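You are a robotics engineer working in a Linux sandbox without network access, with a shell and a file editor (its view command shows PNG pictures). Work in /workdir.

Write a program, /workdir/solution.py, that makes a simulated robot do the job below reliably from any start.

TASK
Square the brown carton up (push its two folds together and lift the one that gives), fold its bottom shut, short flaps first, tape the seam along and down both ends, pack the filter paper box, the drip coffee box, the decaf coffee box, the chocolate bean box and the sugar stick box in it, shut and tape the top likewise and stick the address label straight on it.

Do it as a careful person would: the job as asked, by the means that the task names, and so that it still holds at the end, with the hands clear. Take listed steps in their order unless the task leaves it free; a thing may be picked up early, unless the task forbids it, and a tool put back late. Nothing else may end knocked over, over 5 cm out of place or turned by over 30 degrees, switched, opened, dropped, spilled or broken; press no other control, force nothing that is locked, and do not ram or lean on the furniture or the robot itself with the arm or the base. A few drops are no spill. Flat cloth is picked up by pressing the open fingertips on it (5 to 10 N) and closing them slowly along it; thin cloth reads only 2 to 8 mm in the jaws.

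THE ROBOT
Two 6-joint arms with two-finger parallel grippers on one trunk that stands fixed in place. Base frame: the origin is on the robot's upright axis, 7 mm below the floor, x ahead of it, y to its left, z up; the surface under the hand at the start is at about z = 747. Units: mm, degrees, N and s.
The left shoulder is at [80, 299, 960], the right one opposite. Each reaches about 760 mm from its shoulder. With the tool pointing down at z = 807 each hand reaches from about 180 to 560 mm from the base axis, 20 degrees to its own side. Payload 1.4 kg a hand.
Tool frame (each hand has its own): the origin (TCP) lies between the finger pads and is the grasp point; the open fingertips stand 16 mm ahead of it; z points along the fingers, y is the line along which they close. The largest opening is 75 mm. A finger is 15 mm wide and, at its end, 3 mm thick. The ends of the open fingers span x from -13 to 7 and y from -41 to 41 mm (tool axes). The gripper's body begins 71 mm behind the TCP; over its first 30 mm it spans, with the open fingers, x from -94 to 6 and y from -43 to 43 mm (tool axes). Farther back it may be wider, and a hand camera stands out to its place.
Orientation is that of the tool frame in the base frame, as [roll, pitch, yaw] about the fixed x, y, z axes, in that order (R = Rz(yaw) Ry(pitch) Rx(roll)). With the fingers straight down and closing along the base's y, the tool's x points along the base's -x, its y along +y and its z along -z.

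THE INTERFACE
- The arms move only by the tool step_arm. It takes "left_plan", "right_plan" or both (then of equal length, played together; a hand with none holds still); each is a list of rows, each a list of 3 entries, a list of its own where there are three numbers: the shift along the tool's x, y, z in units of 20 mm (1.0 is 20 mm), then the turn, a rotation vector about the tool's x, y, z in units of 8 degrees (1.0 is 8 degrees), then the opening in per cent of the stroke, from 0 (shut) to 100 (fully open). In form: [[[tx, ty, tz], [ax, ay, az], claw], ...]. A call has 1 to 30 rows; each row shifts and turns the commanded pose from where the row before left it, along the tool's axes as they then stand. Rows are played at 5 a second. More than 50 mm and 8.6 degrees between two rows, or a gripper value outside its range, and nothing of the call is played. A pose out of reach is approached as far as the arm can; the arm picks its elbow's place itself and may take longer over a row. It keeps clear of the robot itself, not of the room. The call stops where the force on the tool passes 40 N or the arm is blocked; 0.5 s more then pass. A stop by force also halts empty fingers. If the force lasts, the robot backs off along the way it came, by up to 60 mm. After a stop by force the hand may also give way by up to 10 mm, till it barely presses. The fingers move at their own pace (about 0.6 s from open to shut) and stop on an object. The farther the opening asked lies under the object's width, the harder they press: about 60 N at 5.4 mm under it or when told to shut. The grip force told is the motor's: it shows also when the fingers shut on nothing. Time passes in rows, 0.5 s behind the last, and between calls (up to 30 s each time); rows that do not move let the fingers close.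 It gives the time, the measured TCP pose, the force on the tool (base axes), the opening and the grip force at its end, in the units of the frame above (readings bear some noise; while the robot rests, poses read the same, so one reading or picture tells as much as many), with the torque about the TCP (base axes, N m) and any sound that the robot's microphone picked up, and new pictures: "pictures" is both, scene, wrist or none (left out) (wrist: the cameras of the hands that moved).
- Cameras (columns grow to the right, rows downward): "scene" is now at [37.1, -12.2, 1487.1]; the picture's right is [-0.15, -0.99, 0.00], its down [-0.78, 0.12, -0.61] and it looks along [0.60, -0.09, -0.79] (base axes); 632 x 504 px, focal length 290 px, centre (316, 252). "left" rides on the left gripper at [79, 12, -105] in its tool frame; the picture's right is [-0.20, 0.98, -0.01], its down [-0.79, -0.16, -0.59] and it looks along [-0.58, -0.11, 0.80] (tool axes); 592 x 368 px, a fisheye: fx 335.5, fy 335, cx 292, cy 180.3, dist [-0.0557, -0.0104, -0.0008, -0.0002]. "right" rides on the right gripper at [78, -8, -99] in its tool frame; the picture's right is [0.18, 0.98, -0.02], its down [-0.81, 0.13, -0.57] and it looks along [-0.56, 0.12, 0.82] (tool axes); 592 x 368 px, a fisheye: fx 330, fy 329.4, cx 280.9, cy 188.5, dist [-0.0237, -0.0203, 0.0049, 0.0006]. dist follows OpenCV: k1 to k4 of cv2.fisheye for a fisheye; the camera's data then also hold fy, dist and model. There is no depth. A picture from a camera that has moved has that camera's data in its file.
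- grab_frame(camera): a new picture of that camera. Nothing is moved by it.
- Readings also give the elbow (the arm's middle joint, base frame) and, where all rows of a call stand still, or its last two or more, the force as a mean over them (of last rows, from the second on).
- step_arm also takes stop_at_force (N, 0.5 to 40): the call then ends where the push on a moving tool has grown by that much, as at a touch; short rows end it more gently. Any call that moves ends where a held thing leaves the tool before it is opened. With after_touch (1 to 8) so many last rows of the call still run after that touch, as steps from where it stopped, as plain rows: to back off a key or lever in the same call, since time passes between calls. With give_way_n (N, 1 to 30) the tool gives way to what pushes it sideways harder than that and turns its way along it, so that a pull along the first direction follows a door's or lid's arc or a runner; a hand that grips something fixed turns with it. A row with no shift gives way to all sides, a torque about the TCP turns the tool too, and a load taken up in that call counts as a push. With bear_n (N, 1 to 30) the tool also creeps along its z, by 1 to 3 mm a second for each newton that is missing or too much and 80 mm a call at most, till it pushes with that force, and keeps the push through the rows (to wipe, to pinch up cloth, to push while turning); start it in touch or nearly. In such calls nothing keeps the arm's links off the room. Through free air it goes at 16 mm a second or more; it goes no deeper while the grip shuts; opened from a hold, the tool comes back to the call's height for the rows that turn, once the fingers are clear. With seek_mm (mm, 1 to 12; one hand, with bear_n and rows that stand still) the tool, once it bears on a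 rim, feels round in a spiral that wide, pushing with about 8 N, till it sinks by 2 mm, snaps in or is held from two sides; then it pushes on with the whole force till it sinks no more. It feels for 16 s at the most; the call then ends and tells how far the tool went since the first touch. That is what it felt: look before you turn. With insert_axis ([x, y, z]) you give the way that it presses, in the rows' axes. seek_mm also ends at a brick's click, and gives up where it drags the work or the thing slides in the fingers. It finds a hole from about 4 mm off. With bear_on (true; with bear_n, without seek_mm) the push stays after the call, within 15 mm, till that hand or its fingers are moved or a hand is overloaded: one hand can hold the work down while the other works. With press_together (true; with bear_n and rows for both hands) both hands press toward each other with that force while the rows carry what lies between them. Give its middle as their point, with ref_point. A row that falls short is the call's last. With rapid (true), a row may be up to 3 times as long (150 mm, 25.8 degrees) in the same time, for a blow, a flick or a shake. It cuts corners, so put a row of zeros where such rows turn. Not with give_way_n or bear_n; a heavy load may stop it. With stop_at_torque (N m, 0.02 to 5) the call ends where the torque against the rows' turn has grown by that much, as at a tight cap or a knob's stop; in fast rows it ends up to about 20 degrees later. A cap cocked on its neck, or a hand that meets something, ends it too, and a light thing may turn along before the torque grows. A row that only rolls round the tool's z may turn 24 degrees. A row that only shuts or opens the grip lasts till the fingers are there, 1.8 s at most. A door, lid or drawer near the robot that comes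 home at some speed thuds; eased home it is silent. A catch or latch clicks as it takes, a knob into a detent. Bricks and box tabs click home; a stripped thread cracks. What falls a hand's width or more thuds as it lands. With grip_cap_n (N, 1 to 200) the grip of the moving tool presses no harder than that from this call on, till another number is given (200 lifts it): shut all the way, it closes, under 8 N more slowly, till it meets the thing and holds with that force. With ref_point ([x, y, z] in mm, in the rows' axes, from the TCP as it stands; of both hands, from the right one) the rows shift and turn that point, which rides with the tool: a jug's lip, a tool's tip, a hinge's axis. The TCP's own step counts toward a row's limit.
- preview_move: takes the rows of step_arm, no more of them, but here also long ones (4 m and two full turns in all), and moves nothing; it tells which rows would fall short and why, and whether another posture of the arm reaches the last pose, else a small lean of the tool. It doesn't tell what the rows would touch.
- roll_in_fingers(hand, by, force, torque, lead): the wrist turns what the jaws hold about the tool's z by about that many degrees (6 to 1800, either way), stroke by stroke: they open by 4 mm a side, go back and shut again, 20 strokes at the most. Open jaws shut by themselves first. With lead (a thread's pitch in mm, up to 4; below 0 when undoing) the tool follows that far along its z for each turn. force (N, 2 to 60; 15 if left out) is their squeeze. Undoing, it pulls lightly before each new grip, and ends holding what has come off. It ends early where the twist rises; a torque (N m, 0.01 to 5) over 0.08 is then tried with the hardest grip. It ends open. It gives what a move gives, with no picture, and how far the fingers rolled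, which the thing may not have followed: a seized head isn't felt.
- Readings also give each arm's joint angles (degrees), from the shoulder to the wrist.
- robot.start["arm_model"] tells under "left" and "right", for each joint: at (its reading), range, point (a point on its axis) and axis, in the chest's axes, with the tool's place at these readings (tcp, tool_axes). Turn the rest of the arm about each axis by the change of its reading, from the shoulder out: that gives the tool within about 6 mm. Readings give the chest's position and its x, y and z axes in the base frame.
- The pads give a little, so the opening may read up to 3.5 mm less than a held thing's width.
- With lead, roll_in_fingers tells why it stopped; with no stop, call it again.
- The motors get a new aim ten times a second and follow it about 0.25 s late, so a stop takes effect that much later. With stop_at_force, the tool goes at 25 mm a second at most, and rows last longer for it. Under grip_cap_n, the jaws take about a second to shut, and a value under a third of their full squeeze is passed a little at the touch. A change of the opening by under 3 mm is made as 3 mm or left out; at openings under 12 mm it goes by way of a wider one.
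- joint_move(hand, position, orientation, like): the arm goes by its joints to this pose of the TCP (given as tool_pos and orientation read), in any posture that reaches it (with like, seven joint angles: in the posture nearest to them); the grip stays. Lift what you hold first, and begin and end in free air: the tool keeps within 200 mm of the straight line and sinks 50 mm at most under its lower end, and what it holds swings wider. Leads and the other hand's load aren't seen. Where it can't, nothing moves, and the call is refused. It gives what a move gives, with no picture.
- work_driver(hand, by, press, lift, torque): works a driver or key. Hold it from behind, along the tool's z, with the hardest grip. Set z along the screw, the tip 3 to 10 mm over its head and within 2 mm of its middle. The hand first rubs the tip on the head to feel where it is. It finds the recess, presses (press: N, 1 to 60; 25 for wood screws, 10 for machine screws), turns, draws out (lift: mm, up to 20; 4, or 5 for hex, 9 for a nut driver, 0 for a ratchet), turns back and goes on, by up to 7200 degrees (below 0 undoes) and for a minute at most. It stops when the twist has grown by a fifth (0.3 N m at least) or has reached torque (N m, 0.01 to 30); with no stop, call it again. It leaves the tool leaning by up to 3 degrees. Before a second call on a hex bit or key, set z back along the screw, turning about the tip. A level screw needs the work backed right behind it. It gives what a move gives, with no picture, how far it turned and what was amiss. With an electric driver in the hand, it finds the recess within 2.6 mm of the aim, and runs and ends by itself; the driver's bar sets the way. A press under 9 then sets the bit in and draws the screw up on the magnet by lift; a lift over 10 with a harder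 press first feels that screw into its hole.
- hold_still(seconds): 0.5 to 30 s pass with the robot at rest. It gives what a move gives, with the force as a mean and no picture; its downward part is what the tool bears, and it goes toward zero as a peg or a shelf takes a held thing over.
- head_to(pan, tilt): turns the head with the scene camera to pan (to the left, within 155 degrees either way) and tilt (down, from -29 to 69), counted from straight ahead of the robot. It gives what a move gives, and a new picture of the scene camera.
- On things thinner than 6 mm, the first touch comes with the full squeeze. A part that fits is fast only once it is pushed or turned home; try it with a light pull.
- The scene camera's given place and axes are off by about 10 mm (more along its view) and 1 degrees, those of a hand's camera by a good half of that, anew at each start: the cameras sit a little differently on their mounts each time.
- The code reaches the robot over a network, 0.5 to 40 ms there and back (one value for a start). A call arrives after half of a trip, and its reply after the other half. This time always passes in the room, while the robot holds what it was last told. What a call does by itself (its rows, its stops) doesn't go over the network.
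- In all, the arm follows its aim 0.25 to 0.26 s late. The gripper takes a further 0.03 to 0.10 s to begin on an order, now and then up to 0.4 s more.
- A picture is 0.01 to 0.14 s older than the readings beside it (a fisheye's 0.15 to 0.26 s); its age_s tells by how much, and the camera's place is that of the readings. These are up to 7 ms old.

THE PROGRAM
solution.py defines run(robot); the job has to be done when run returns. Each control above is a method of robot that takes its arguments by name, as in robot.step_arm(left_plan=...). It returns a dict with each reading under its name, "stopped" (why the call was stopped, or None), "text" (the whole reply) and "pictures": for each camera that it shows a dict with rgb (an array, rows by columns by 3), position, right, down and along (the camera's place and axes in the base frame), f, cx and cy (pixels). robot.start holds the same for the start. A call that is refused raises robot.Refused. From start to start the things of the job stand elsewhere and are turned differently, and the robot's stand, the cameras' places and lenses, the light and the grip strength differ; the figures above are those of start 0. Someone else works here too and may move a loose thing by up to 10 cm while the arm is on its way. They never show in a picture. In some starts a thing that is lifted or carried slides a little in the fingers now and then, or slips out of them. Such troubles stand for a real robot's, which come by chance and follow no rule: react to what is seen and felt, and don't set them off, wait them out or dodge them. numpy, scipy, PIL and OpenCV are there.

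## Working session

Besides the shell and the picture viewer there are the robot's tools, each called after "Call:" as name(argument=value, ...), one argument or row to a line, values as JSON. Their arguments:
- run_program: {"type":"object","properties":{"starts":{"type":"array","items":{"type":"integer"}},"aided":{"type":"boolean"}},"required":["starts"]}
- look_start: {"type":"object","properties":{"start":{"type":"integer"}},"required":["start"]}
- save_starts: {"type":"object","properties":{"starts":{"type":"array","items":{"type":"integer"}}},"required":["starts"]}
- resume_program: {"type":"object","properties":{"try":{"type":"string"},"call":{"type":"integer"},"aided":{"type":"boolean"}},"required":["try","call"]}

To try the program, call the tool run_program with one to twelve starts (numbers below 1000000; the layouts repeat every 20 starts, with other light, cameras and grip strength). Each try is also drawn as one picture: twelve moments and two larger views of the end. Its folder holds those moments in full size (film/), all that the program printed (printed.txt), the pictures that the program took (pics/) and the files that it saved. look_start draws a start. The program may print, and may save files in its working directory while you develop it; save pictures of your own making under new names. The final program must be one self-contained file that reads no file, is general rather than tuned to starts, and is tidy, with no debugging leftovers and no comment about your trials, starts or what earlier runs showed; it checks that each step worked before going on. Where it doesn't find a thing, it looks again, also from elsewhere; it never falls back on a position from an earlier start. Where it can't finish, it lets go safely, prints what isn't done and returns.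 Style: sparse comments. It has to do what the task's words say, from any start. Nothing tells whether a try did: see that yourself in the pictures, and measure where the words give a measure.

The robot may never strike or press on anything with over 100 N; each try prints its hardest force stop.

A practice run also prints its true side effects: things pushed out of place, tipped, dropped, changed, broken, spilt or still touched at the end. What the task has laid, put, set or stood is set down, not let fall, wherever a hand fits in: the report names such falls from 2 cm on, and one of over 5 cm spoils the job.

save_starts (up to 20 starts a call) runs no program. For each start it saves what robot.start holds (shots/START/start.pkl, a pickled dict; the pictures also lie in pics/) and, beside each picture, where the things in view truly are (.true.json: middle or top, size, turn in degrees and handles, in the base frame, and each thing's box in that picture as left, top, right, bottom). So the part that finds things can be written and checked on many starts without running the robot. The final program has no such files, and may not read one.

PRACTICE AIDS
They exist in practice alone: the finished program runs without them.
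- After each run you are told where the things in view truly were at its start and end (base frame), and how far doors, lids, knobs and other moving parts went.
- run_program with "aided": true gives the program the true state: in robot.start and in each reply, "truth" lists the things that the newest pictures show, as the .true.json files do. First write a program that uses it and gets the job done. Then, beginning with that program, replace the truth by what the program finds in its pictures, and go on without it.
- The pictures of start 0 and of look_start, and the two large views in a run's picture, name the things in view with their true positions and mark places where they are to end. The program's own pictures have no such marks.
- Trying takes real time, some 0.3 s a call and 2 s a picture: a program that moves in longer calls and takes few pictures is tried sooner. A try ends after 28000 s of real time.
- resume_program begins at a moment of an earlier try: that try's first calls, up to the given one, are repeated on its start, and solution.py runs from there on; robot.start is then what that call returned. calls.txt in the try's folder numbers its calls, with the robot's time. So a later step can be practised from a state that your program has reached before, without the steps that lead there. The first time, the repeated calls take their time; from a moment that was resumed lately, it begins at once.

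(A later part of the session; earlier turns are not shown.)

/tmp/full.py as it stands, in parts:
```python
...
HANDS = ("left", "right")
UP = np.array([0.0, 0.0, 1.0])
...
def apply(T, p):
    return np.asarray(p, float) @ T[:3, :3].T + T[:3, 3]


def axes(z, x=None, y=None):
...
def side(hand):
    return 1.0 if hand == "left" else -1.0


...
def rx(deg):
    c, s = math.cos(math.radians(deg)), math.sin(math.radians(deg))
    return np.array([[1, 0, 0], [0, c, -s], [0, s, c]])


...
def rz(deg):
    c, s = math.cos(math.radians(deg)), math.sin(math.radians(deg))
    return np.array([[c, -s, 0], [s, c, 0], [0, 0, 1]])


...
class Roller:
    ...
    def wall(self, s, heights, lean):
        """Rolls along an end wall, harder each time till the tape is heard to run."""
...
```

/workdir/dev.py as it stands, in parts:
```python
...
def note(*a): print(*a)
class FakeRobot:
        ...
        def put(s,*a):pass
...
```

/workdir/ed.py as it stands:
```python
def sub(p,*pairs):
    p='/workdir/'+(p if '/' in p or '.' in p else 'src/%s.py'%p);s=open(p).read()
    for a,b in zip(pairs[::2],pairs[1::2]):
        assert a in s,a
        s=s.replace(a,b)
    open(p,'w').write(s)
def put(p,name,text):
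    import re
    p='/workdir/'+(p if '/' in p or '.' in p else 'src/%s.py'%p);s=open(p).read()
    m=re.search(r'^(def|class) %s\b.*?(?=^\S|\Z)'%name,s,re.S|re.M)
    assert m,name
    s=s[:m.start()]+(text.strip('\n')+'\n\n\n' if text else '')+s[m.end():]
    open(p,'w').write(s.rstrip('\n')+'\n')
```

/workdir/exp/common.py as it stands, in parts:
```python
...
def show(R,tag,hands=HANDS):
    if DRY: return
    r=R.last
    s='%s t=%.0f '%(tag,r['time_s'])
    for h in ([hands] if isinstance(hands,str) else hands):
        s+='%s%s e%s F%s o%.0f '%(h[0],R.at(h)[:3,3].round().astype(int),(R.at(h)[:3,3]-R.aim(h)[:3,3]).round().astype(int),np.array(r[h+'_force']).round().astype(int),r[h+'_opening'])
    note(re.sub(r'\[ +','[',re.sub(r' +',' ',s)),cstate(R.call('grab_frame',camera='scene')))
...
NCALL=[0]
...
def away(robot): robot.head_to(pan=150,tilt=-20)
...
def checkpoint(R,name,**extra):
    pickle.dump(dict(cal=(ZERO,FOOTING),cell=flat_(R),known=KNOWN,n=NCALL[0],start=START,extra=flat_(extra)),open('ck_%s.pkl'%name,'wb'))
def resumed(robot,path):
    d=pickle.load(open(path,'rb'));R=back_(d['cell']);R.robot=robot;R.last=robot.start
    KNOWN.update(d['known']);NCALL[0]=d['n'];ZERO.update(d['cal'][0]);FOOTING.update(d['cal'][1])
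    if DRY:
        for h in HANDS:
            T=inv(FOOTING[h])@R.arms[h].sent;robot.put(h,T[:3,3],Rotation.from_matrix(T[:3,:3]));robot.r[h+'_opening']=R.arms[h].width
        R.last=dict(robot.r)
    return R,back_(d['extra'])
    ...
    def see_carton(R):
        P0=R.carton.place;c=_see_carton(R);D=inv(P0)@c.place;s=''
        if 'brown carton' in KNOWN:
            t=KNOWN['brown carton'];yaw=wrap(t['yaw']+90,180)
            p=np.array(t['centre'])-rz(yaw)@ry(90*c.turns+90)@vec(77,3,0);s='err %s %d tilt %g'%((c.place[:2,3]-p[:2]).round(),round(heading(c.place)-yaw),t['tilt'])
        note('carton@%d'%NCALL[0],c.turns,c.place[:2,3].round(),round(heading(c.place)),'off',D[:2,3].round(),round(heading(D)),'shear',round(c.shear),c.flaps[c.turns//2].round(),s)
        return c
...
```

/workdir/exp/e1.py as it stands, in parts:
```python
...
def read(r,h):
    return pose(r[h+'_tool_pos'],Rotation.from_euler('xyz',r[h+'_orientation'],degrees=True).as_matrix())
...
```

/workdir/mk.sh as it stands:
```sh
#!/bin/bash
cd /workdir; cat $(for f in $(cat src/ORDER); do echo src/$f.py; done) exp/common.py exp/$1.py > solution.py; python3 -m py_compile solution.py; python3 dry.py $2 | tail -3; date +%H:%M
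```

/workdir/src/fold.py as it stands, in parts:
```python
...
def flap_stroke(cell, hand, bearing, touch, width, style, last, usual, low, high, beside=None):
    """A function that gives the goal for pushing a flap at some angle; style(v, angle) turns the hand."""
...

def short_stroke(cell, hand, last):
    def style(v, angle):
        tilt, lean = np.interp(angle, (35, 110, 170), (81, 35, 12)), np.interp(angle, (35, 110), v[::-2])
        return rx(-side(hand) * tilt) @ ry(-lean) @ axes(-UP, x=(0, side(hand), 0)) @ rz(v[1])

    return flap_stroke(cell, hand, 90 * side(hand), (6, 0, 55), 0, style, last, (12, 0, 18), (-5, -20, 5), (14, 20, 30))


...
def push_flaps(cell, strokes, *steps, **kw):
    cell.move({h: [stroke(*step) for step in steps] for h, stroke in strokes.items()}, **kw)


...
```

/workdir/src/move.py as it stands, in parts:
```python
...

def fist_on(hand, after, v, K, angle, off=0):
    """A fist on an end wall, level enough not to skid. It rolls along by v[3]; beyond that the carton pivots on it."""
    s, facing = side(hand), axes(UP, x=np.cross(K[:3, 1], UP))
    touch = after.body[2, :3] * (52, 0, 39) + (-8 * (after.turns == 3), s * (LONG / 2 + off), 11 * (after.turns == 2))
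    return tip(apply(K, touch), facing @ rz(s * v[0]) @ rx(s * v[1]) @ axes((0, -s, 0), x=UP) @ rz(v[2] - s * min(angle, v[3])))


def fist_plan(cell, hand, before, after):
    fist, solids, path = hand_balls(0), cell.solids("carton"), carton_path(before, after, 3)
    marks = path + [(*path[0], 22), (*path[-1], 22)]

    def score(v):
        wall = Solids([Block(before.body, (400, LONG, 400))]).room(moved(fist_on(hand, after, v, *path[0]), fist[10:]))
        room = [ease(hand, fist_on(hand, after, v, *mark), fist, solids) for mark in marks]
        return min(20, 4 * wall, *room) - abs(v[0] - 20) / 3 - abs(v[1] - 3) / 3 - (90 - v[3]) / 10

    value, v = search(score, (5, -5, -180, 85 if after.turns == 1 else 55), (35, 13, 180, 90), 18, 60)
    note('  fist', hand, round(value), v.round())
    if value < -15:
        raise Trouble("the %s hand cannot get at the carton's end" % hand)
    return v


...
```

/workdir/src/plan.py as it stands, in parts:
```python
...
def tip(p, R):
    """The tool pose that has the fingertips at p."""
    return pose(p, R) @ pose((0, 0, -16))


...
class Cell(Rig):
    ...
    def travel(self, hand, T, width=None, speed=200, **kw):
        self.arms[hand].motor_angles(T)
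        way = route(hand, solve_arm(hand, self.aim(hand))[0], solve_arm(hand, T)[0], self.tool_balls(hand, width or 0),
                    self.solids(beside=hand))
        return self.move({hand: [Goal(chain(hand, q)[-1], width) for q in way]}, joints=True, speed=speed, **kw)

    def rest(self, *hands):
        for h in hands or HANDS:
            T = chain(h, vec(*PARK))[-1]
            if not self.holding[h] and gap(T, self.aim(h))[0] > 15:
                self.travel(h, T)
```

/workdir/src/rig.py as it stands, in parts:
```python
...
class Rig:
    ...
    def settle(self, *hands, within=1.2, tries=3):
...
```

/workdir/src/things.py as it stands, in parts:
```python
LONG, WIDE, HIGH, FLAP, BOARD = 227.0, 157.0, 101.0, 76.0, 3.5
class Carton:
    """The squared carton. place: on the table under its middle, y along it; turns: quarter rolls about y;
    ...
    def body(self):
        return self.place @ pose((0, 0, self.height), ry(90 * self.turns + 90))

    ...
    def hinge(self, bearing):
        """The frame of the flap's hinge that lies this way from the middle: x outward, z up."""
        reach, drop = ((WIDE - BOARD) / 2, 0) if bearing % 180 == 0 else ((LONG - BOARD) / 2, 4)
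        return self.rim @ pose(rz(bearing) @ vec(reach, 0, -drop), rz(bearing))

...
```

```bash
cd /workdir && ls runs/068_start1/pics | grep png | sed -n '60,110p' | tr '\n' ' '; sed -n 265,284p runs/068_start1/calls.txt | cut -c1-80; cat crop.py; cat vw.py; for s in 1 2 8 12; do ./lg 067 $s 4 5 | grep -E "^(short|long|half|near)" | cut -c1-200; done
```

```text
153_scene.png 155_scene.png 161_scene.png 166_scene.png 171_scene.png 178_scene.png 183_scene.png 186_scene.png 190_scene.png 196_scene.png 202_scene.png 205_scene.png 211_scene.png 215_scene.png 220_scene.png 224_scene.png 227_scene.png 233_scene.png 238_scene.png 241_scene.png 247_scene.png 251_scene.png 256_scene.png 260_scene.png 264_scene.png 270_scene.png 276_scene.png 279_scene.png 285_scene.png 289_scene.png 294_scene.png 299_scene.png 301_scene.png 304_scene.png 309_scene.png 312_scene.png 318_scene.png 323_scene.png 324_scene.png 326_right.png 336_left.png 337_scene.png 345_right.png 346_scene.png 350_scene.png 352_scene.png 369_right.png 370_scene.png 380_left.png 381_scene.png 394_scene.png 265 579.0 s grab_frame
266 586.4 s step_arm
267 590.3 s step_arm
268 594.0 s step_arm
269 597.5 s step_arm
270 597.5 s grab_frame
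271 599.2 s step_arm
272 599.9 s step_arm
273 600.6 s step_arm
274 603.4 s step_arm
275 603.4 s grab_frame
276 605.5 s step_arm
277 605.5 s grab_frame
278 610.5 s step_arm
279 615.4 s step_arm
280 615.4 s grab_frame
281 618.1 s step_arm
282 619.6 s step_arm
283 625.4 s step_arm
284 631.0 s step_arm
import sys,glob
from PIL import Image,ImageDraw
# crop.py x0,y0,x1,y1 scale cols files...
b=eval(sys.argv[1]);s=float(sys.argv[2]);cols=int(sys.argv[3]);F=sys.argv[4:]
ims=[Image.open(f).convert('RGB').crop(b) for f in F];ims=[i.resize((int(i.width*s),int(i.height*s)),Image.LANCZOS).point(lambda v:255*(v/255)**0.8) for i in ims]
w,h=ims[0].size;cols=min(cols,len(ims));W=Image.new('RGB',(w*cols,h*(-(-len(ims)//cols))))
for k,(i,f) in enumerate(zip(ims,F)):
    ImageDraw.Draw(i).text((2,2),f.split('/')[-1][:-4],fill=(255,255,0));W.paste(i,(k%cols*w,k//cols*h))
W.save('/workdir/v/a.png')
# vw.py run_startS n1 n2 ... [z=zoom] [c=x,y,z] [s=w,h] [cols=] : checkpoint views with known blocks drawn
exec(open('/workdir/dev.py').read())
run=sys.argv[1];kw=dict(a.split('=') for a in sys.argv[2:] if '=' in a);ns=[int(a) for a in sys.argv[2:] if '=' not in a]
L=sorted(int(f.split('_v')[1][:-4]) for f in glob.glob(f'/workdir/runs/{run}/ck_v*.pkl'))
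if not ns: print(*['%d%s'%(n,{'scene':''}.get(k:=from_ck(f'{run}/ck_v{n}').view.camera,k[0])) for n in L if n>=int(kw.get('from',0))])
ims=[]
for n in ns:
    n=min(L,key=lambda m:abs(m-n));c=from_ck(f'{run}/ck_v{n}');v=c.view;W=np.array(eval(kw.get('s','400,300')))
    z=float(kw.get('z',1.6)) if v.camera=='scene' else W[0]/592
    P=v.project(vec(*eval(kw.get('c','470,150,800')))) if v.camera=='scene' else vec(296,184)
    if v.camera!='scene': z=-z
    A=np.array([[z,0,W[0]/2-z*P[0]],[0,z,W[1]/2-z*P[1]]])
    im=cv2.warpAffine((255*(v.rgb/255.)**0.75).astype(np.uint8),A,tuple(W),flags=cv2.INTER_CUBIC)
    if kw.get('draw','1')=='1':
        parts=[b.corners() for k,g in c.blocks.items() if k not in('trunk','table','carton') for b in g]+(c.carton.parts()[:1] if c.carton else [b.corners() for b in c.blocks.get('carton',[])])
        for p in parts:
            if apply(inv(v.T),p)[:,2].min()>20: cv2.polylines(im,[cv2.convexHull((v.project(p)*z+A[:,2]).round().astype(np.int32))],True,(0,255,0))
    cv2.putText(im,str(n),(3,12),0,.4,(255,255,0));ims.append(im)
if ims: tile(ims,int(kw.get('cols',3)))
short t=344 l[454 256 868] e[-9 24 -8] F[0 0 0] o0 r[475 32 916] e[16 0 40] F[-2 -1 9] o0 C[380 157 867] y-30 t92 bw=172 
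short t=308 l[457 233 867] e[-8 -1 -1] F[0 -5 2] o0 r[450 35 867] e[-6 -1 -1] F[-2 3 0] o0 C[384 138 857] y-91 t90 bw=91 lbf=168 rbf=167 
long t=348 l[504 134 926] e[19 -3 3] F[1 1 3] o0 r[432 105 911] e[-1 -3 -7] F[-1 -1 6] o60 C[348 125 857] y-84 t90 bbf=32 btf=-3 bw=93 fbf=91 lbf=100 
short t=428 l[461 233 877] e[-5 -3 -2] F[-1 -6 3] o0 r[452 36 877] e[-3 -1 -2] F[-2 3 0] o0 C[385 138 868] y-92 t90 bw=91 rbf=167 
long t=470 l[500 133 939] e[15 -5 8] F[0 -1 6] o0 r[434 111 931] e[1 1 2] F[-1 -2 7] o60 C[378 130 868] y-86 t90 bbf=77 btf=-4 bw=93 fbf=91 ftf=5 rbf=
```

```bash
cd /workdir && cd runs/068_start1/pics; python3 /workdir/crop.py 170,130,330,270 2.6 3 215_scene.png 220_scene.png 224_scene.png 299_scene.png 301_scene.png 304_scene.png
```

```text
(no output)
```

View /workdir/v/a.png

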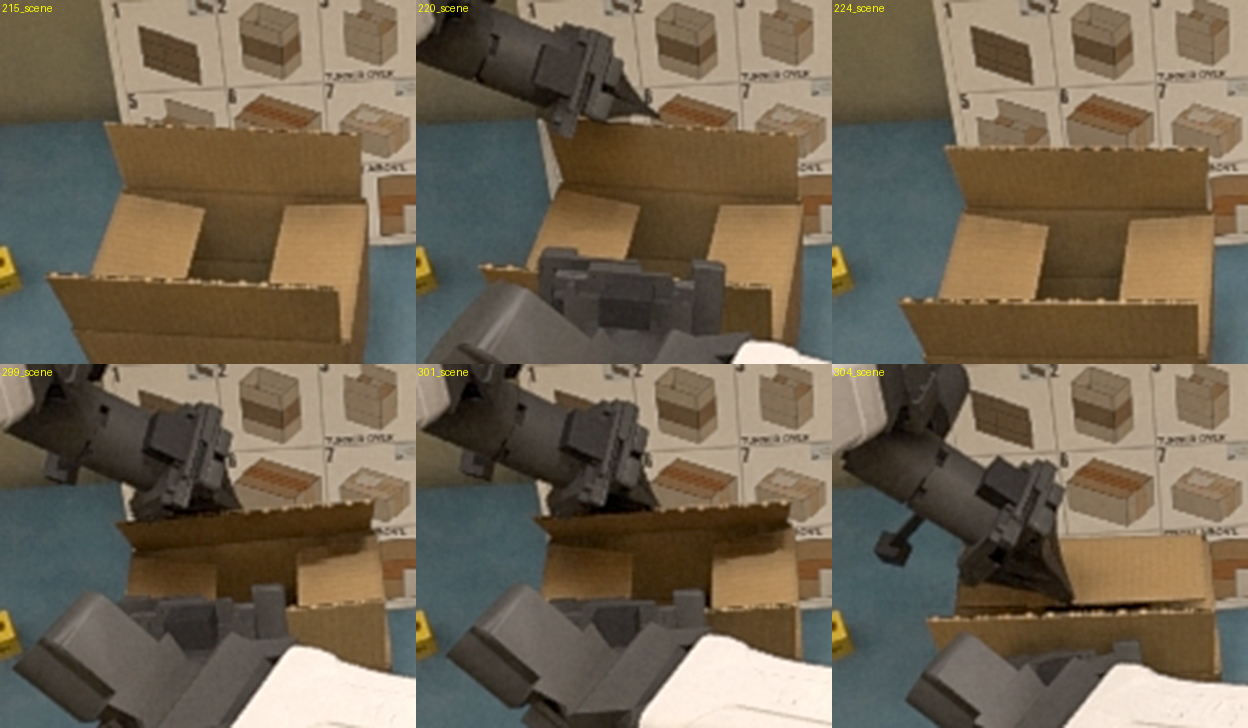

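```bash
cd /workdir && for s in 1 8 12; do echo == $s; grep -E "fist|^moved" runs/068_start$s/log.txt | cut -c1-160 | sed 's/l\[.*o0 C/C/' | head -9; done; for s in 1 2 12; do echo == 067 $s; grep -E "^slid|^hug|^carton@|^rolled|^moved" runs/067_start$s/log.txt | sed 's/l\[.*o[0-9]* C/C/' | cut -c1-130| head -9; done; sed -n '/^def slide_carton/,/^def [a-r]/p' old/src_067/move.py
```

```text
== 1
  fist left 18 [ 20.   8. 115.  90.]
  fist right 15 [15. 13. 94. 89.]
moved t=280 l[465 263 925] e[4 -1 3] F[0 5 1] o0 r[454 6 923] e[0 -1 0] F[0 -5 0] o0  C[379 144 905] y-92 t107 bw=96 
  fist left 18 [20.  9.  6. 89.]
  fist right 18 [ 23.   2. 179.  90.]
moved t=317 l[462 263 907] e[1 -1 -1] F[-2 4 1] o0 r[452 6 905] e[1 -1 -1] F[-1 -6 1] o0  C[385 145 866] y-91 t90 bw=97 
  fist left 18 [20.  9. -1. 89.]
  fist right 18 [  22.    5. -110.   88.]
moved t=422 l[462 263 906] e[1 -1 -1] F[0 4 0] o0 r[451 6 905] e[-1 -1 -1] F[-1 -6 1] o0  C[383 141 866] y-90 t90 bw=93 lbf=100 rbf=99 
== 8
  fist left 18 [20.  9. 90. 90.]
  fist right 13 [  20.   13. -142.   86.]
moved t=335 l[464 256 919] e[3 -7 3] F[0 2 0] o0 r[445 13 915] e[-7 6 -2] F[-1 -3 0] o0  C[388 176 858] y-87 t77 bw=120 
  fist left 18 [20.  9. 14. 89.]
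  fist right 18 [ 23.   2. 179.  90.]
moved t=374 l[462 263 901] e[1 -1 -1] F[0 5 0] o0 r[451 6 901] e[-1 -1 1] F[1 -5 -1] o0  C[384 161 861] y-92 t90 bw=107 
  fist left -141 [35. 13. 18. 90.]
TROUBLE the left hand cannot get at the carton's end shut_flaps:2284 to_bench:1433 move_carton:1392 fist_plan:1384
  fist left -142 [35. 13. 18. 90.]
== 12
  fist left 18 [20.  9. 67. 90.]
  fist right 18 [ 20.   9. 130.  90.]
moved t=320 l[464 262 926] e[3 -2 1] F[-1 4 0] o0 r[448 8 921] e[-4 1 -4] F[-1 -4 0] o0  C[376 148 902] y-94 t104 bw=96 
  fist left 18 [20.  9. -8. 88.]
  fist right 18 [ 23.   2. 179.  90.]
moved t=356 l[462 261 909] e[1 -3 -2] F[-1 5 0] o0 r[447 9 909] e[-4 2 0] F[-2 -5 1] o0  C[385 158 868] y-91 t90 bw=107 
  fist left 18 [20. 10. 13. 90.]
  fist right 18 [  22.    5. -110.   88.]
  fist left -151 [ 35.  13. -86.  90.]
== 067 1
carton@137 0 [406.  93.] 7 off [2. 7.] -1 shear 2 [ 0. -0.] err [ 2. -4.] -1 tilt 0
hug [406.  93.] 7 13
carton@148 1 [431.  92.] 6 off [ 4. -5.] 0 shear 1 [1. 4.] err [ 4. -1.] -1 tilt 90
carton@149 1 [431.  91.] 6 off [ 0. -0.] 0 shear 1 [1. 4.] err [ 4. -1.] -1 tilt 90
slid t=304 l[463 263 865] e[1 -1 3] F[-1 4 2] o0 r[456 5 861] e[1 -1 -1] F[0 -6 1] o0  C[384 146 866] y-91 t90 bw=97 
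carton@161 1 [465. 133.] -1 off [ 3. -2.] 1 shear 5 [3. 1.] err [ 4. -9.] 0 tilt 90
carton@164 1 [465. 132.] -1 off [ 0. -0.] 1 shear 6 [3. 1.] err [  4. -10.] 0 tilt 90
carton@184 1 [424. 116.] 1 off [-40. -17.] 2 shear 0 [ 90. -15.] err [  38. -112.] -77 tilt 90
carton@198 1 [403. 120.] -1 off [-21.   5.] -2 shear 0 [90. -6.] err [-13. 103.] 80 tilt 90
== 067 2
carton@123 0 [408. 101.] 7 off [-0. 18.] -2 shear 5 [ 0. -0.] err [-1. -1.] -1 tilt 0
hug [408. 101.] 7 18
carton@133 1 [432. 101.] 7 off [ 3. -3.] 0 shear -1 [4. 7.] err [ 3. -0.] -1 tilt 90
carton@134 1 [432. 100.] 7 off [ 0. -0.] 0 shear -1 [4. 7.] err [ 3. -0.] -1 tilt 90
slid t=268 l[461 263 854] e[-1 -1 -1] F[-1 2 0] o0 r[456 6 854] e[-1 0 0] F[1 -5 0] o0  C[383 139 857] y-92 t90 bw=90 
carton@146 1 [463. 135.] -3 off [1. 0.] -1 shear -2 [6. 8.] err [4. 1.] -1 tilt 90
carton@149 1 [463. 135.] -3 off [-0. -0.] 0 shear -2 [6. 8.] err [4. 1.] -1 tilt 90
carton@162 1 [464. 129.] 1 off [ 1. -6.] 4 shear 0 [90.  6.] err [ 2. -4.] 2 tilt 90
carton@173 1 [383. 121.] 0 off [-81.  -7.] -1 shear 0 [90. 55.] err [ 6. -3.] 0 tilt 90
== 067 12
carton@161 0 [405.  83.] 6 off [-2. 13.] -2 shear 1 [-0. -0.] err [125.   7.] -5 tilt 0
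hug [405.  83.] 6 16
carton@171 0 [295.  76.] 6 off [-130.    6.] -1 shear 14 [-0. -0.] err [15.  0.] -5 tilt 0
hug [295.  76.] 6 12
carton@182 1 [325.  77.] 6 off [ 9. -3.] 0 shear 1 [4. 7.] err [4. 0.] 0 tilt 90
carton@183 1 [324.  76.] 6 off [-0. -0.] 0 shear 1 [4. 7.] err [3. 0.] 0 tilt 90
slid t=385 l[463 262 865] e[1 -2 0] F[-2 3 0] o0 r[456 6 863] e[-1 0 -1] F[-1 -5 0] o0  C[383 139 868] y-92 t90 bw=91 
carton@196 1 [464. 136.] -3 off [2. 1.] -1 shear -2 [6. 8.] err [3. 3.] -1 tilt 90
carton@199 1 [464. 136.] -3 off [-0.  0.] 0 shear -2 [7. 8.] err [3. 3.] -1 tilt 90
def slide_carton(cell, goal):
    start, force = cell.carton.place, 5 + len(cell.packed)
    pull = (0.2 + 0.3 * len(cell.packed)) * unit(goal[:3, 3] - start[:3, 3])
    grips = {h: slide_grip(cell, h, (start, goal)) for h in HANDS}

    def stage(share, off=0, push=0, pull=0):
        C = blend(start, goal, share)
        return {h: Goal(C @ pose((0, off * side(h), 0)) @ grips[h], 0, pull - push * side(h) * C[:3, 1]) for h in HANDS}

    for h in HANDS:
        cell.travel(h, stage(0, 22)[h].T, 0)
    confirm_carton(cell)
    cell.settle(*HANDS)
    together(cell, [stage(0), stage(0, 0, force)] + [stage(s, 0, force, pull) for s in np.linspace(0, 1, 5)], speed=45, dwell=2)
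    show(cell, 'slid')
    together(cell, [stage(1, 0, force), stage(1), stage(1, 22)], speed=45)
    set_carton(cell, cell.carton.at(goal))


def roll_path(cell, before, after, steps, lift=14):
```

```bash
cd /workdir
cat > t2.py <<'E'
exec(open('/workdir/ed.py').read())
put('move','fist_on','''def fist_on(hand, after, v, K, angle, off=0):
    """A fist on an end wall, level enough not to skid. Set off from each other, the fists keep a loose carton square."""
    s, facing = side(hand), axes(UP, x=np.cross(K[:3, 1], UP))
    x, z = {1: (10 * s, -35), 2: (52, 11), 3: (-8, 39)}[after.turns]
    spin = v[2] - s * min(angle, 86 - 10 * after.turns)
    return tip(apply(K, (x, s * (LONG / 2 + off), z)), facing @ rz(s * v[0]) @ rx(s * v[1]) @ axes((0, -s, 0), x=UP) @ rz(spin))
''')
sub('move',' - (90 - v[3]) / 10','','(5, -5, -180, 85 if after.turns == 1 else 55), (35, 13, 180, 90)','(5, -5, -180), (35, 13, 180)')
sub('fold','''    return flap_stroke(cell, hand, 90 * side(hand), (6, 0, 55), 0,''','''    aslant = 30 * (cell.carton.turns == 1)
    return flap_stroke(cell, hand, 90 * side(hand), (6, aslant, 55), 0,''','np.interp(angle, (35, 110, 170), (81, 35, 12))','np.interp(angle, (45, 110, 170), (81, 35, 12))')
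E
python3 t2.py; python3 - <<'E'
exec(open('/workdir/dev.py').read())
for t in (1,2,3): print(Carton(np.eye(4),t).body[2,:3].round())
print(apply(Carton(np.eye(4),1).hinge(90),(6,30,55)),apply(Carton(np.eye(4),1).hinge(-90),(6,30,55)))
E
cat > exp/x1.py <<'E'
def run(robot):
    cell,_=resumed(robot,'/workdir/runs/068_start12/ck_v190.pkl');see_carton(cell);last=170
    strokes = {h: short_stroke(cell, h, last) for h in HANDS}
    for h in HANDS:
        cell.travel(h, strokes[h](-22).T, 0)
    cell.settle(*HANDS)
    for a in (0,15,30,45,60,75,90,110,140,170):
        push_flaps(cell, strokes, (a, min(5, 1 + a / 25)*(a>0)), speed=45)
        show(cell,str(a))
    push_flaps(cell, strokes, (last - 20, 2), *[(a,) for a in np.linspace(last - 45, -25, 5)], speed=70)
    cell.carton.flaps[0,0]=90
    cell.rest();see_carton(cell);checkpoint(cell,'a');note(NCALL)
    away(robot)
E
./mk.sh x1 12; cat /tmp/dry_start12/log.txt
```

```text
[-0.  0. -1.]
[ 1.  0. -0.]
[0. 0. 1.]
[-30.   117.75 229.  ] [  30.   -117.75  229.  ]
[205]
[205]
dry ok
06:19
flap 90.0 17 [12. -2. 23.]
flap -90.0 23 [ 14. -15.  18.]
[205]
```

Call:
resume_program(
  try="068_start12",
  call=190,
  aided=true,
)

```text
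start 12: the program ran to its end; ended at 412 s after 31 calls; force stops 0; side effects: none; picture: runs/069_start12/film.png
truly, at the start (base frame, mm): brown carton middle [280.0, 79.0, 743.0], turned -79.0 degrees; filter paper box middle [360.0, 432.0, 756.0], turned 28.0 degrees; brown carton inside top [236.0, 70.0, 820.0], turned -79.0 degrees; drip coffee box middle [377.0, 313.0, 762.0], turned -94.0 degrees; decaf coffee box middle [479.0, 166.0, 762.0], turned 111.0 degrees; chocolate bean box middle [286.0, 245.0, 759.0], turned -6.0 degrees; sugar stick box middle [581.0, 259.0, 757.0], turned -60.0 degrees; address label middle [305.0, -480.0, 817.0], turned -111.0 degrees; brown carton back wall middle [310.0, -68.0, 753.0], turned to 178.0 degrees (shut 90.0, open 0.0); brown carton back bottom flap middle [223.0, -86.0, 753.0], turned to 0.0 degrees (shut 90.0, open 0.0); brown carton back top flap middle [397.0, -51.0, 753.0], turned to 0.0 degrees (shut 90.0, open 0.0); brown carton front bottom flap middle [193.0, 61.0, 743.0], turned to 0.0 degrees (shut 90.0, open 0.0); brown carton left top flap middle [356.0, 130.0, 750.0], turned to 0.0 degrees (shut 90.0, open 0.0); brown carton left wall middle [273.0, 113.0, 750.0], turned to 2.0 degrees (shut 90.0, open 0.0); brown carton left bottom flap middle [190.0, 96.0, 750.0], turned to 0.0 degrees (shut 90.0, open 0.0); brown carton front top flap middle [367.0, 96.0, 743.0], turned to 0.0 degrees (shut 90.0, open 0.0)
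truly, at the end (base frame, mm): brown carton middle [376.0, 241.0, 868.0], turned -116.0 degrees; filter paper box middle [360.0, 432.0, 756.0], turned 28.0 degrees; brown carton inside top [446.0, 208.0, 913.0], turned -116.0 degrees; drip coffee box middle [451.0, 381.0, 762.0], turned -160.0 degrees; decaf coffee box middle [250.0, 448.0, 762.0], turned -92.0 degrees; chocolate bean box middle [541.0, 429.0, 759.0], turned -75.0 degrees; sugar stick box middle [448.0, 481.0, 757.0], turned -68.0 degrees; address label middle [305.0, -480.0, 817.0], turned -111.0 degrees; label feeder middle [336.0, -492.0, 779.0], turned -111.0 degrees; brown carton front bottom flap middle [374.0, 242.0, 957.0], turned to -3.9 degrees (shut 90.0, open 0.0); brown carton left bottom flap middle [492.0, 305.0, 953.0], turned to -1.3 degrees (shut 90.0, open 0.0); brown carton left wall middle [492.0, 304.0, 868.0], turned to 85.9 degrees (shut 90.0, open 0.0); red tape gun middle [381.0, -294.0, 771.0], turned -15.0 degrees; brown carton front top flap middle [374.0, 242.0, 779.0], turned to -4.1 degrees (shut 90.0, open 0.0); slate coaster middle [361.0, 719.0, 746.0], turned -28.0 degrees; roast sample tin middle [292.0, -781.0, 773.0], turned -94.0 degrees
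truly, parts that move: brown carton back wall turns from 90 (shut) to 0 (open) degrees: 178 at the start, 45 to 178 on the way, 94.1 at the end; brown carton back bottom flap turns from 90 (shut) to 0 (open) degrees: 0 at the start, -4.7 to 0 on the way, -1.2 at the end; brown carton back top flap turns from 90 (shut) to 0 (open) degrees: 0 at the start, 0 to 9.3 on the way, 5.9 at the end; brown carton front bottom flap turns from 90 (shut) to 0 (open) degrees: 0 at the start, -15.4 to 0 on the way, -3.9 at the end; brown carton left top flap turns from 90 (shut) to 0 (open) degrees: 0 at the start, -11.9 to 0 on the way, -1.4 at the end; brown carton left wall turns from 90 (shut) to 0 (open) degrees: 2 at the start, 2 to 135 on the way, 85.9 at the end; brown carton left bottom flap turns from 90 (shut) to 0 (open) degrees: 0 at the start, -2.4 to 13.4 on the way, -1.3 at the end; brown carton front top flap turns from 90 (shut) to 0 (open) degrees: 0 at the start, -4.1 to 0.6 on the way, -4.1 at the end
```

```bash
cd /workdir; cat runs/069_start12/log.txt
```

```text
carton@191 1 [463. 133.] -1 off [ 1. -2.] 1 shear 15 [6. 8.] err [  0. -21.] 0 tilt 90
flap 90.0 18 [12.  0. 30.]
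flap -90.0 23 [ 14. -16.  18.]
0 t=383 l[428 264 972] e[1 -1 -1] F[1 2 0] o0 r[487 -4 972] e[1 -3 -2] F[-2 -2 0] o0  C[382 148 868] y-89 t90 bw=104 
15 t=384 l[428 248 972] e[0 -2 -1] F[1 4 0] o0 r[487 10 971] e[1 -3 -2] F[-2 -3 0] o0  C[382 120 868] y-88 t90 bw=84 lbf=7 rbf=7 
30 t=384 l[429 238 971] e[2 1 2] F[1 4 2] o0 r[494 20 970] e[7 -8 0] F[-1 -5 1] o0  C[391 102 868] y-85 t90 bw=76 lbf=10 rbf=12 
45 t=386 l[435 230 967] e[7 5 5] F[-2 6 4] o0 r[502 26 965] e[15 -14 3] F[0 -5 2] o0  C[400  92 868] y-84 t90 bw=72 fbf=-4 lbf=13 rbf=19 
60 t=387 l[435 221 960] e[7 7 6] F[-2 4 1] o0 r[509 29 951] e[22 -22 -3] F[3 -5 4] o0  C[403  77 868] y-88 t90 bbf=-4 bw=59 fbf=-7 lbf=12 rbf=17 
75 t=388 l[435 213 952] e[6 7 8] F[-2 7 9] o0 r[496 39 932] e[8 -20 -12] F[0 -6 4] o0  C[414  96 868] y-103 t90 bw=45 fbf=-7 rbf=12 
90 t=389 l[437 219 927] e[7 17 -5] F[-2 4 6] o0 r[495 40 927] e[7 -24 -6] F[-3 -8 6] o0  C[413 101 868] y-105 t90 bw=45 fbf=-12 rbf=18 
110 t=390 l[443 230 928] e[12 30 12] F[-4 11 11] o0 r[504 23 931] e[15 -42 15] F[-2 -10 11] o0  C[422  98 868] y-105 t90 bw=45 fbf=-12 ltf=-4 rbf=18 
140 t=392 l[459 239 928] e[28 28 35] F[-4 11 18] o0 r[518 13 934] e[30 -41 42] F[-3 -11 13] o0  C[437  94 865] y-105 t90 bw=45 fbf=-15 ltf=-12 rbf=22 
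170 t=393 l[462 250 930] e[30 17 51] F[-9 7 24] o0 r[521 5 943] e[33 -28 64] F[0 -6 15] o0  C[437  94 865] y-105 t90 bw=45 fbf=-15 ltf=-12 rbf=22 
carton@220 1 [444. 207.] -23 off [-20.  74.] -22 shear 0 [90.  3.] err [1. 2.] 3 tilt 90
[220]
```

```bash
cd /workdir && cat > t2.py <<'E'
exec(open('/workdir/ed.py').read())
sub('fold','''    aslant = 30 * (cell.carton.turns == 1)
''','','def short_stroke(cell, hand, last):','def short_stroke(cell, hand, last, aslant):')
E
python3 t2.py
cat > exp/x1.py <<'E'
def run(robot):
    cell,_=resumed(robot,'/workdir/runs/068_start12/ck_v190.pkl');last=170
    for off in (0,7,14,21,0,-7):
        see_carton(cell)
        strokes = {h: short_stroke(cell, h, last, off) for h in HANDS}
        for h in HANDS:
            cell.travel(h, strokes[h](-22).T, 0)
        cell.settle(*HANDS)
        for a in (0,15,30,45):
            push_flaps(cell, strokes, (a, min(5, 1 + a / 25)*(a>0)), speed=45,dwell=1)
            if a: show(cell,'%d/%d'%(off,a))
        push_flaps(cell, strokes, (30,1),(15,),(-22,), speed=45)
    away(robot)
E
./mk.sh x1 12
```

```text
flap -90.0 25 [12.  0. 18.]
flap -90.0 25 [12.  0. 18.]
dry ok
06:26
```

Call:
resume_program(
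  try="068_start12",
  call=190,
  aided=true,
)

```text
start 12: the program ran to its end; ended at 458 s after 85 calls; force stops 0; side effects: none; picture: runs/070_start12/film.png
truly, at the start (base frame, mm): brown carton middle [280.0, 79.0, 743.0], turned -79.0 degrees; filter paper box middle [360.0, 432.0, 756.0], turned 28.0 degrees; brown carton inside top [236.0, 70.0, 820.0], turned -79.0 degrees; drip coffee box middle [377.0, 313.0, 762.0], turned -94.0 degrees; decaf coffee box middle [479.0, 166.0, 762.0], turned 111.0 degrees; chocolate bean box middle [286.0, 245.0, 759.0], turned -6.0 degrees; sugar stick box middle [581.0, 259.0, 757.0], turned -60.0 degrees; address label middle [305.0, -480.0, 817.0], turned -111.0 degrees; brown carton back wall middle [310.0, -68.0, 753.0], turned to 178.0 degrees (shut 90.0, open 0.0); brown carton back bottom flap middle [223.0, -86.0, 753.0], turned to 0.0 degrees (shut 90.0, open 0.0); brown carton back top flap middle [397.0, -51.0, 753.0], turned to 0.0 degrees (shut 90.0, open 0.0); brown carton front bottom flap middle [193.0, 61.0, 743.0], turned to 0.0 degrees (shut 90.0, open 0.0); brown carton left top flap middle [356.0, 130.0, 750.0], turned to 0.0 degrees (shut 90.0, open 0.0); brown carton left wall middle [273.0, 113.0, 750.0], turned to 2.0 degrees (shut 90.0, open 0.0); brown carton left bottom flap middle [190.0, 96.0, 750.0], turned to 0.0 degrees (shut 90.0, open 0.0); brown carton front top flap middle [367.0, 96.0, 743.0], turned to 0.0 degrees (shut 90.0, open 0.0)
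truly, at the end (base frame, mm): brown carton middle [387.0, 89.0, 868.0], turned -64.0 degrees; filter paper box middle [360.0, 432.0, 756.0], turned 28.0 degrees; drip coffee box middle [451.0, 381.0, 762.0], turned -160.0 degrees; decaf coffee box middle [250.0, 448.0, 762.0], turned -92.0 degrees; chocolate bean box middle [541.0, 429.0, 759.0], turned -75.0 degrees; sugar stick box middle [448.0, 481.0, 757.0], turned -68.0 degrees; brown carton left bottom flap middle [414.0, 209.0, 950.0], turned to 22.9 degrees (shut 90.0, open 0.0); brown carton right bottom flap middle [501.0, 30.0, 952.0], turned to 15.8 degrees (shut 90.0, open 0.0); brown carton left wall middle [408.0, 222.0, 868.0], turned to 89.2 degrees (shut 90.0, open 0.0); brown carton right wall middle [506.0, 21.0, 868.0], turned to 89.2 degrees (shut 90.0, open 0.0); brown carton front bottom flap middle [386.0, 88.0, 957.0], turned to -1.4 degrees (shut 90.0, open 0.0); brown carton back bottom flap middle [527.0, 155.0, 957.0], turned to -1.4 degrees (shut 90.0, open 0.0); brown carton left top flap middle [408.0, 222.0, 783.0], turned to -0.0 degrees (shut 90.0, open 0.0); brown carton right top flap middle [506.0, 21.0, 783.0], turned to -0.0 degrees (shut 90.0, open 0.0); brown carton back wall middle [526.0, 155.0, 868.0], turned to 90.8 degrees (shut 90.0, open 0.0); carton leaflet middle [713.0, -63.0, 874.0], turned -105.0 degrees
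truly, parts that move: brown carton back wall turns from 90 (shut) to 0 (open) degrees: 178 at the start, 87.5 to 178 on the way, 90.8 at the end; brown carton back bottom flap turns from 90 (shut) to 0 (open) degrees: 0 at the start, -3.5 to 0 on the way, -1.4 at the end; brown carton back top flap turns from 90 (shut) to 0 (open) degrees: 0 at the start, 0 to 1.4 on the way, 1.4 at the end; brown carton front bottom flap turns from 90 (shut) to 0 (open) degrees: 0 at the start, -2.3 to 0 on the way, -1.4 at the end; brown carton left top flap turns from 90 (shut) to 0 (open) degrees: 0 at the start, 0 to 0 on the way, -0 at the end; brown carton left wall turns from 90 (shut) to 0 (open) degrees: 2 at the start, 2 to 92.5 on the way, 89.2 at the end; brown carton left bottom flap turns from 90 (shut) to 0 (open) degrees: 0 at the start, 0 to 50.2 on the way, 22.9 at the end; brown carton front top flap turns from 90 (shut) to 0 (open) degrees: 0 at the start, 0 to 0.6 on the way, 0.6 at the end
```

```bash
cd /workdir; grep -v ^flap runs/070_start12/log.txt | sed 's/t=[0-9]* l\[[^]]*\]//; s/o0 r\[[^]]*\]/|/; s/o0//'
```

```text
carton@191 1 [463. 133.] -1 off [ 1. -1.] 1 shear 15 [7. 9.] err [  0. -20.] 0 tilt 90
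0/15  e[3 0 -1] F[1 3 0] | e[-1 -3 -1] F[-2 -3 1]   C[384 156 868] y-90 t90 bw=108 lbf=7 rbf=8 
0/30  e[5 2 -1] F[1 4 1] | e[2 -1 1] F[-1 -3 1]   C[358 168 868] y-73 t90 bw=125 lbf=6 rbf=7 
0/45  e[5 1 2] F[-1 3 1] | e[0 -1 -6] F[-2 -3 2]   C[375 190 868] y-71 t90 bw=142 lbf=4 rbf=5 
carton@205 1 [434. 136.] 20 off [-29.   2.] 22 shear 22 [8. 8.] err [  7. -29.] -1 tilt 90
7/15  e[3 1 -2] F[0 3 0] | e[6 -5 -1] F[2 -2 1]   C[355 131 868] y-69 t90 bw=110 lbf=8 rbf=10 
7/30  e[4 3 0] F[-4 6 4] | e[17 -14 2] F[2 -7 3]   C[363 118 868] y-67 t90 bw=106 lbf=14 rbf=16 
7/45  e[6 4 4] F[-3 5 4] | e[19 -14 3] F[2 -7 2]   C[367 109 868] y-68 t90 bbf=-4 bw=100 lbf=27 rbf=33 
carton@219 1 [436. 129.] 24 off [-1. -7.] 3 shear 8 [12.  6.] err [ 7. -8.] 1 tilt 90
14/15  e[-1 -3 -3] F[-2 1 2] | e[-1 0 -4] F[3 -2 0]   C[362 102 868] y-67 t90 bw=96 lbf=14 rbf=17 
14/30  e[1 -2 -2] F[-2 4 3] | e[5 -6 -4] F[2 -3 1]   C[368  94 868] y-66 t90 bw=92 lbf=24 rbf=29 
14/45  e[2 -1 -1] F[-3 4 3] | e[9 -10 1] F[2 -5 3]   C[371  94 868] y-65 t90 bw=91 lbf=41 rbf=36 
carton@233 1 [442. 123.] 25 off [ 3. -8.] 1 shear 2 [16.  5.] err [ 3. -1.] 0 tilt 90
21/15  e[2 -4 -2] F[-2 1 0] | e[-6 3 -6] F[2 0 0]   C[369  92 868] y-65 t90 bw=90 lbf=20 rbf=17 
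21/30  e[2 -2 -2] F[-1 2 2] | e[1 -3 -5] F[2 -3 1]   C[375  87 868] y-64 t90 bw=88 lbf=29 rbf=25 
21/45  e[2 0 -1] F[-3 3 4] | e[7 -7 0] F[-1 -4 4]   C[378  85 868] y-63 t90 bw=88 lbf=42 rbf=32 
carton@247 1 [450. 120.] 28 off [ 6. -6.] 3 shear 0 [19.  6.] err [2. 3.] 1 tilt 90
0/15  e[0 -4 -2] F[-1 1 0] | e[-6 4 -4] F[1 -2 0]   C[378  85 868] y-63 t90 bw=88 lbf=20 rbf=16 
0/30  e[1 -2 -4] F[-2 3 1] | e[0 -2 -2] F[2 -2 0]   C[380  85 868] y-63 t90 bw=88 lbf=35 rbf=24 
0/45  e[1 1 -4] F[-3 4 2] | e[4 -6 1] F[0 -4 3]   C[383  85 868] y-63 t90 bw=88 lbf=47 rbf=34 
carton@261 1 [456. 119.] 28 off [ 5. -4.] 0 shear 2 [20.  5.] err [3. 1.] 1 tilt 90
-7/15  e[0 -4 -4] F[-2 1 0] | e[-6 4 -5] F[2 1 0]   C[383  85 868] y-63 t90 bw=89 lbf=21 rbf=16 
-7/30  e[1 -1 -5] F[-3 2 1] | e[-1 -1 -4] F[2 -1 1]   C[386  87 868] y-64 t90 bw=89 lbf=36 rbf=24 
-7/45  e[2 2 -6] F[-3 4 3] | e[4 -6 1] F[0 -3 3]   C[388  89 868] y-64 t90 bw=89 lbf=50 rbf=32 
```

```bash
cd /workdir && grep ^flap runs/070_start12/log.txt | head -6; cd runs/070_start12/pics; ls *scene.png | head -9 | tr '\n' ' '; python3 /workdir/crop.py 130,120,370,290 1.7 3 $(ls *scene.png | sed -n '3,8p')
```

```text
flap 90.0 21 [12. -0. 30.]
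flap -90.0 25 [12.  0. 18.]
flap 90.0 25 [12.  0. 18.]
flap -90.0 25 [13.  0. 18.]
flap 90.0 25 [12.  0. 18.]
flap -90.0 24 [14. -5. 18.]
226_scene.png 227_scene.png 235_scene.png 237_scene.png 239_scene.png 241_scene.png 249_scene.png 251_scene.png 253_scene.png 
```

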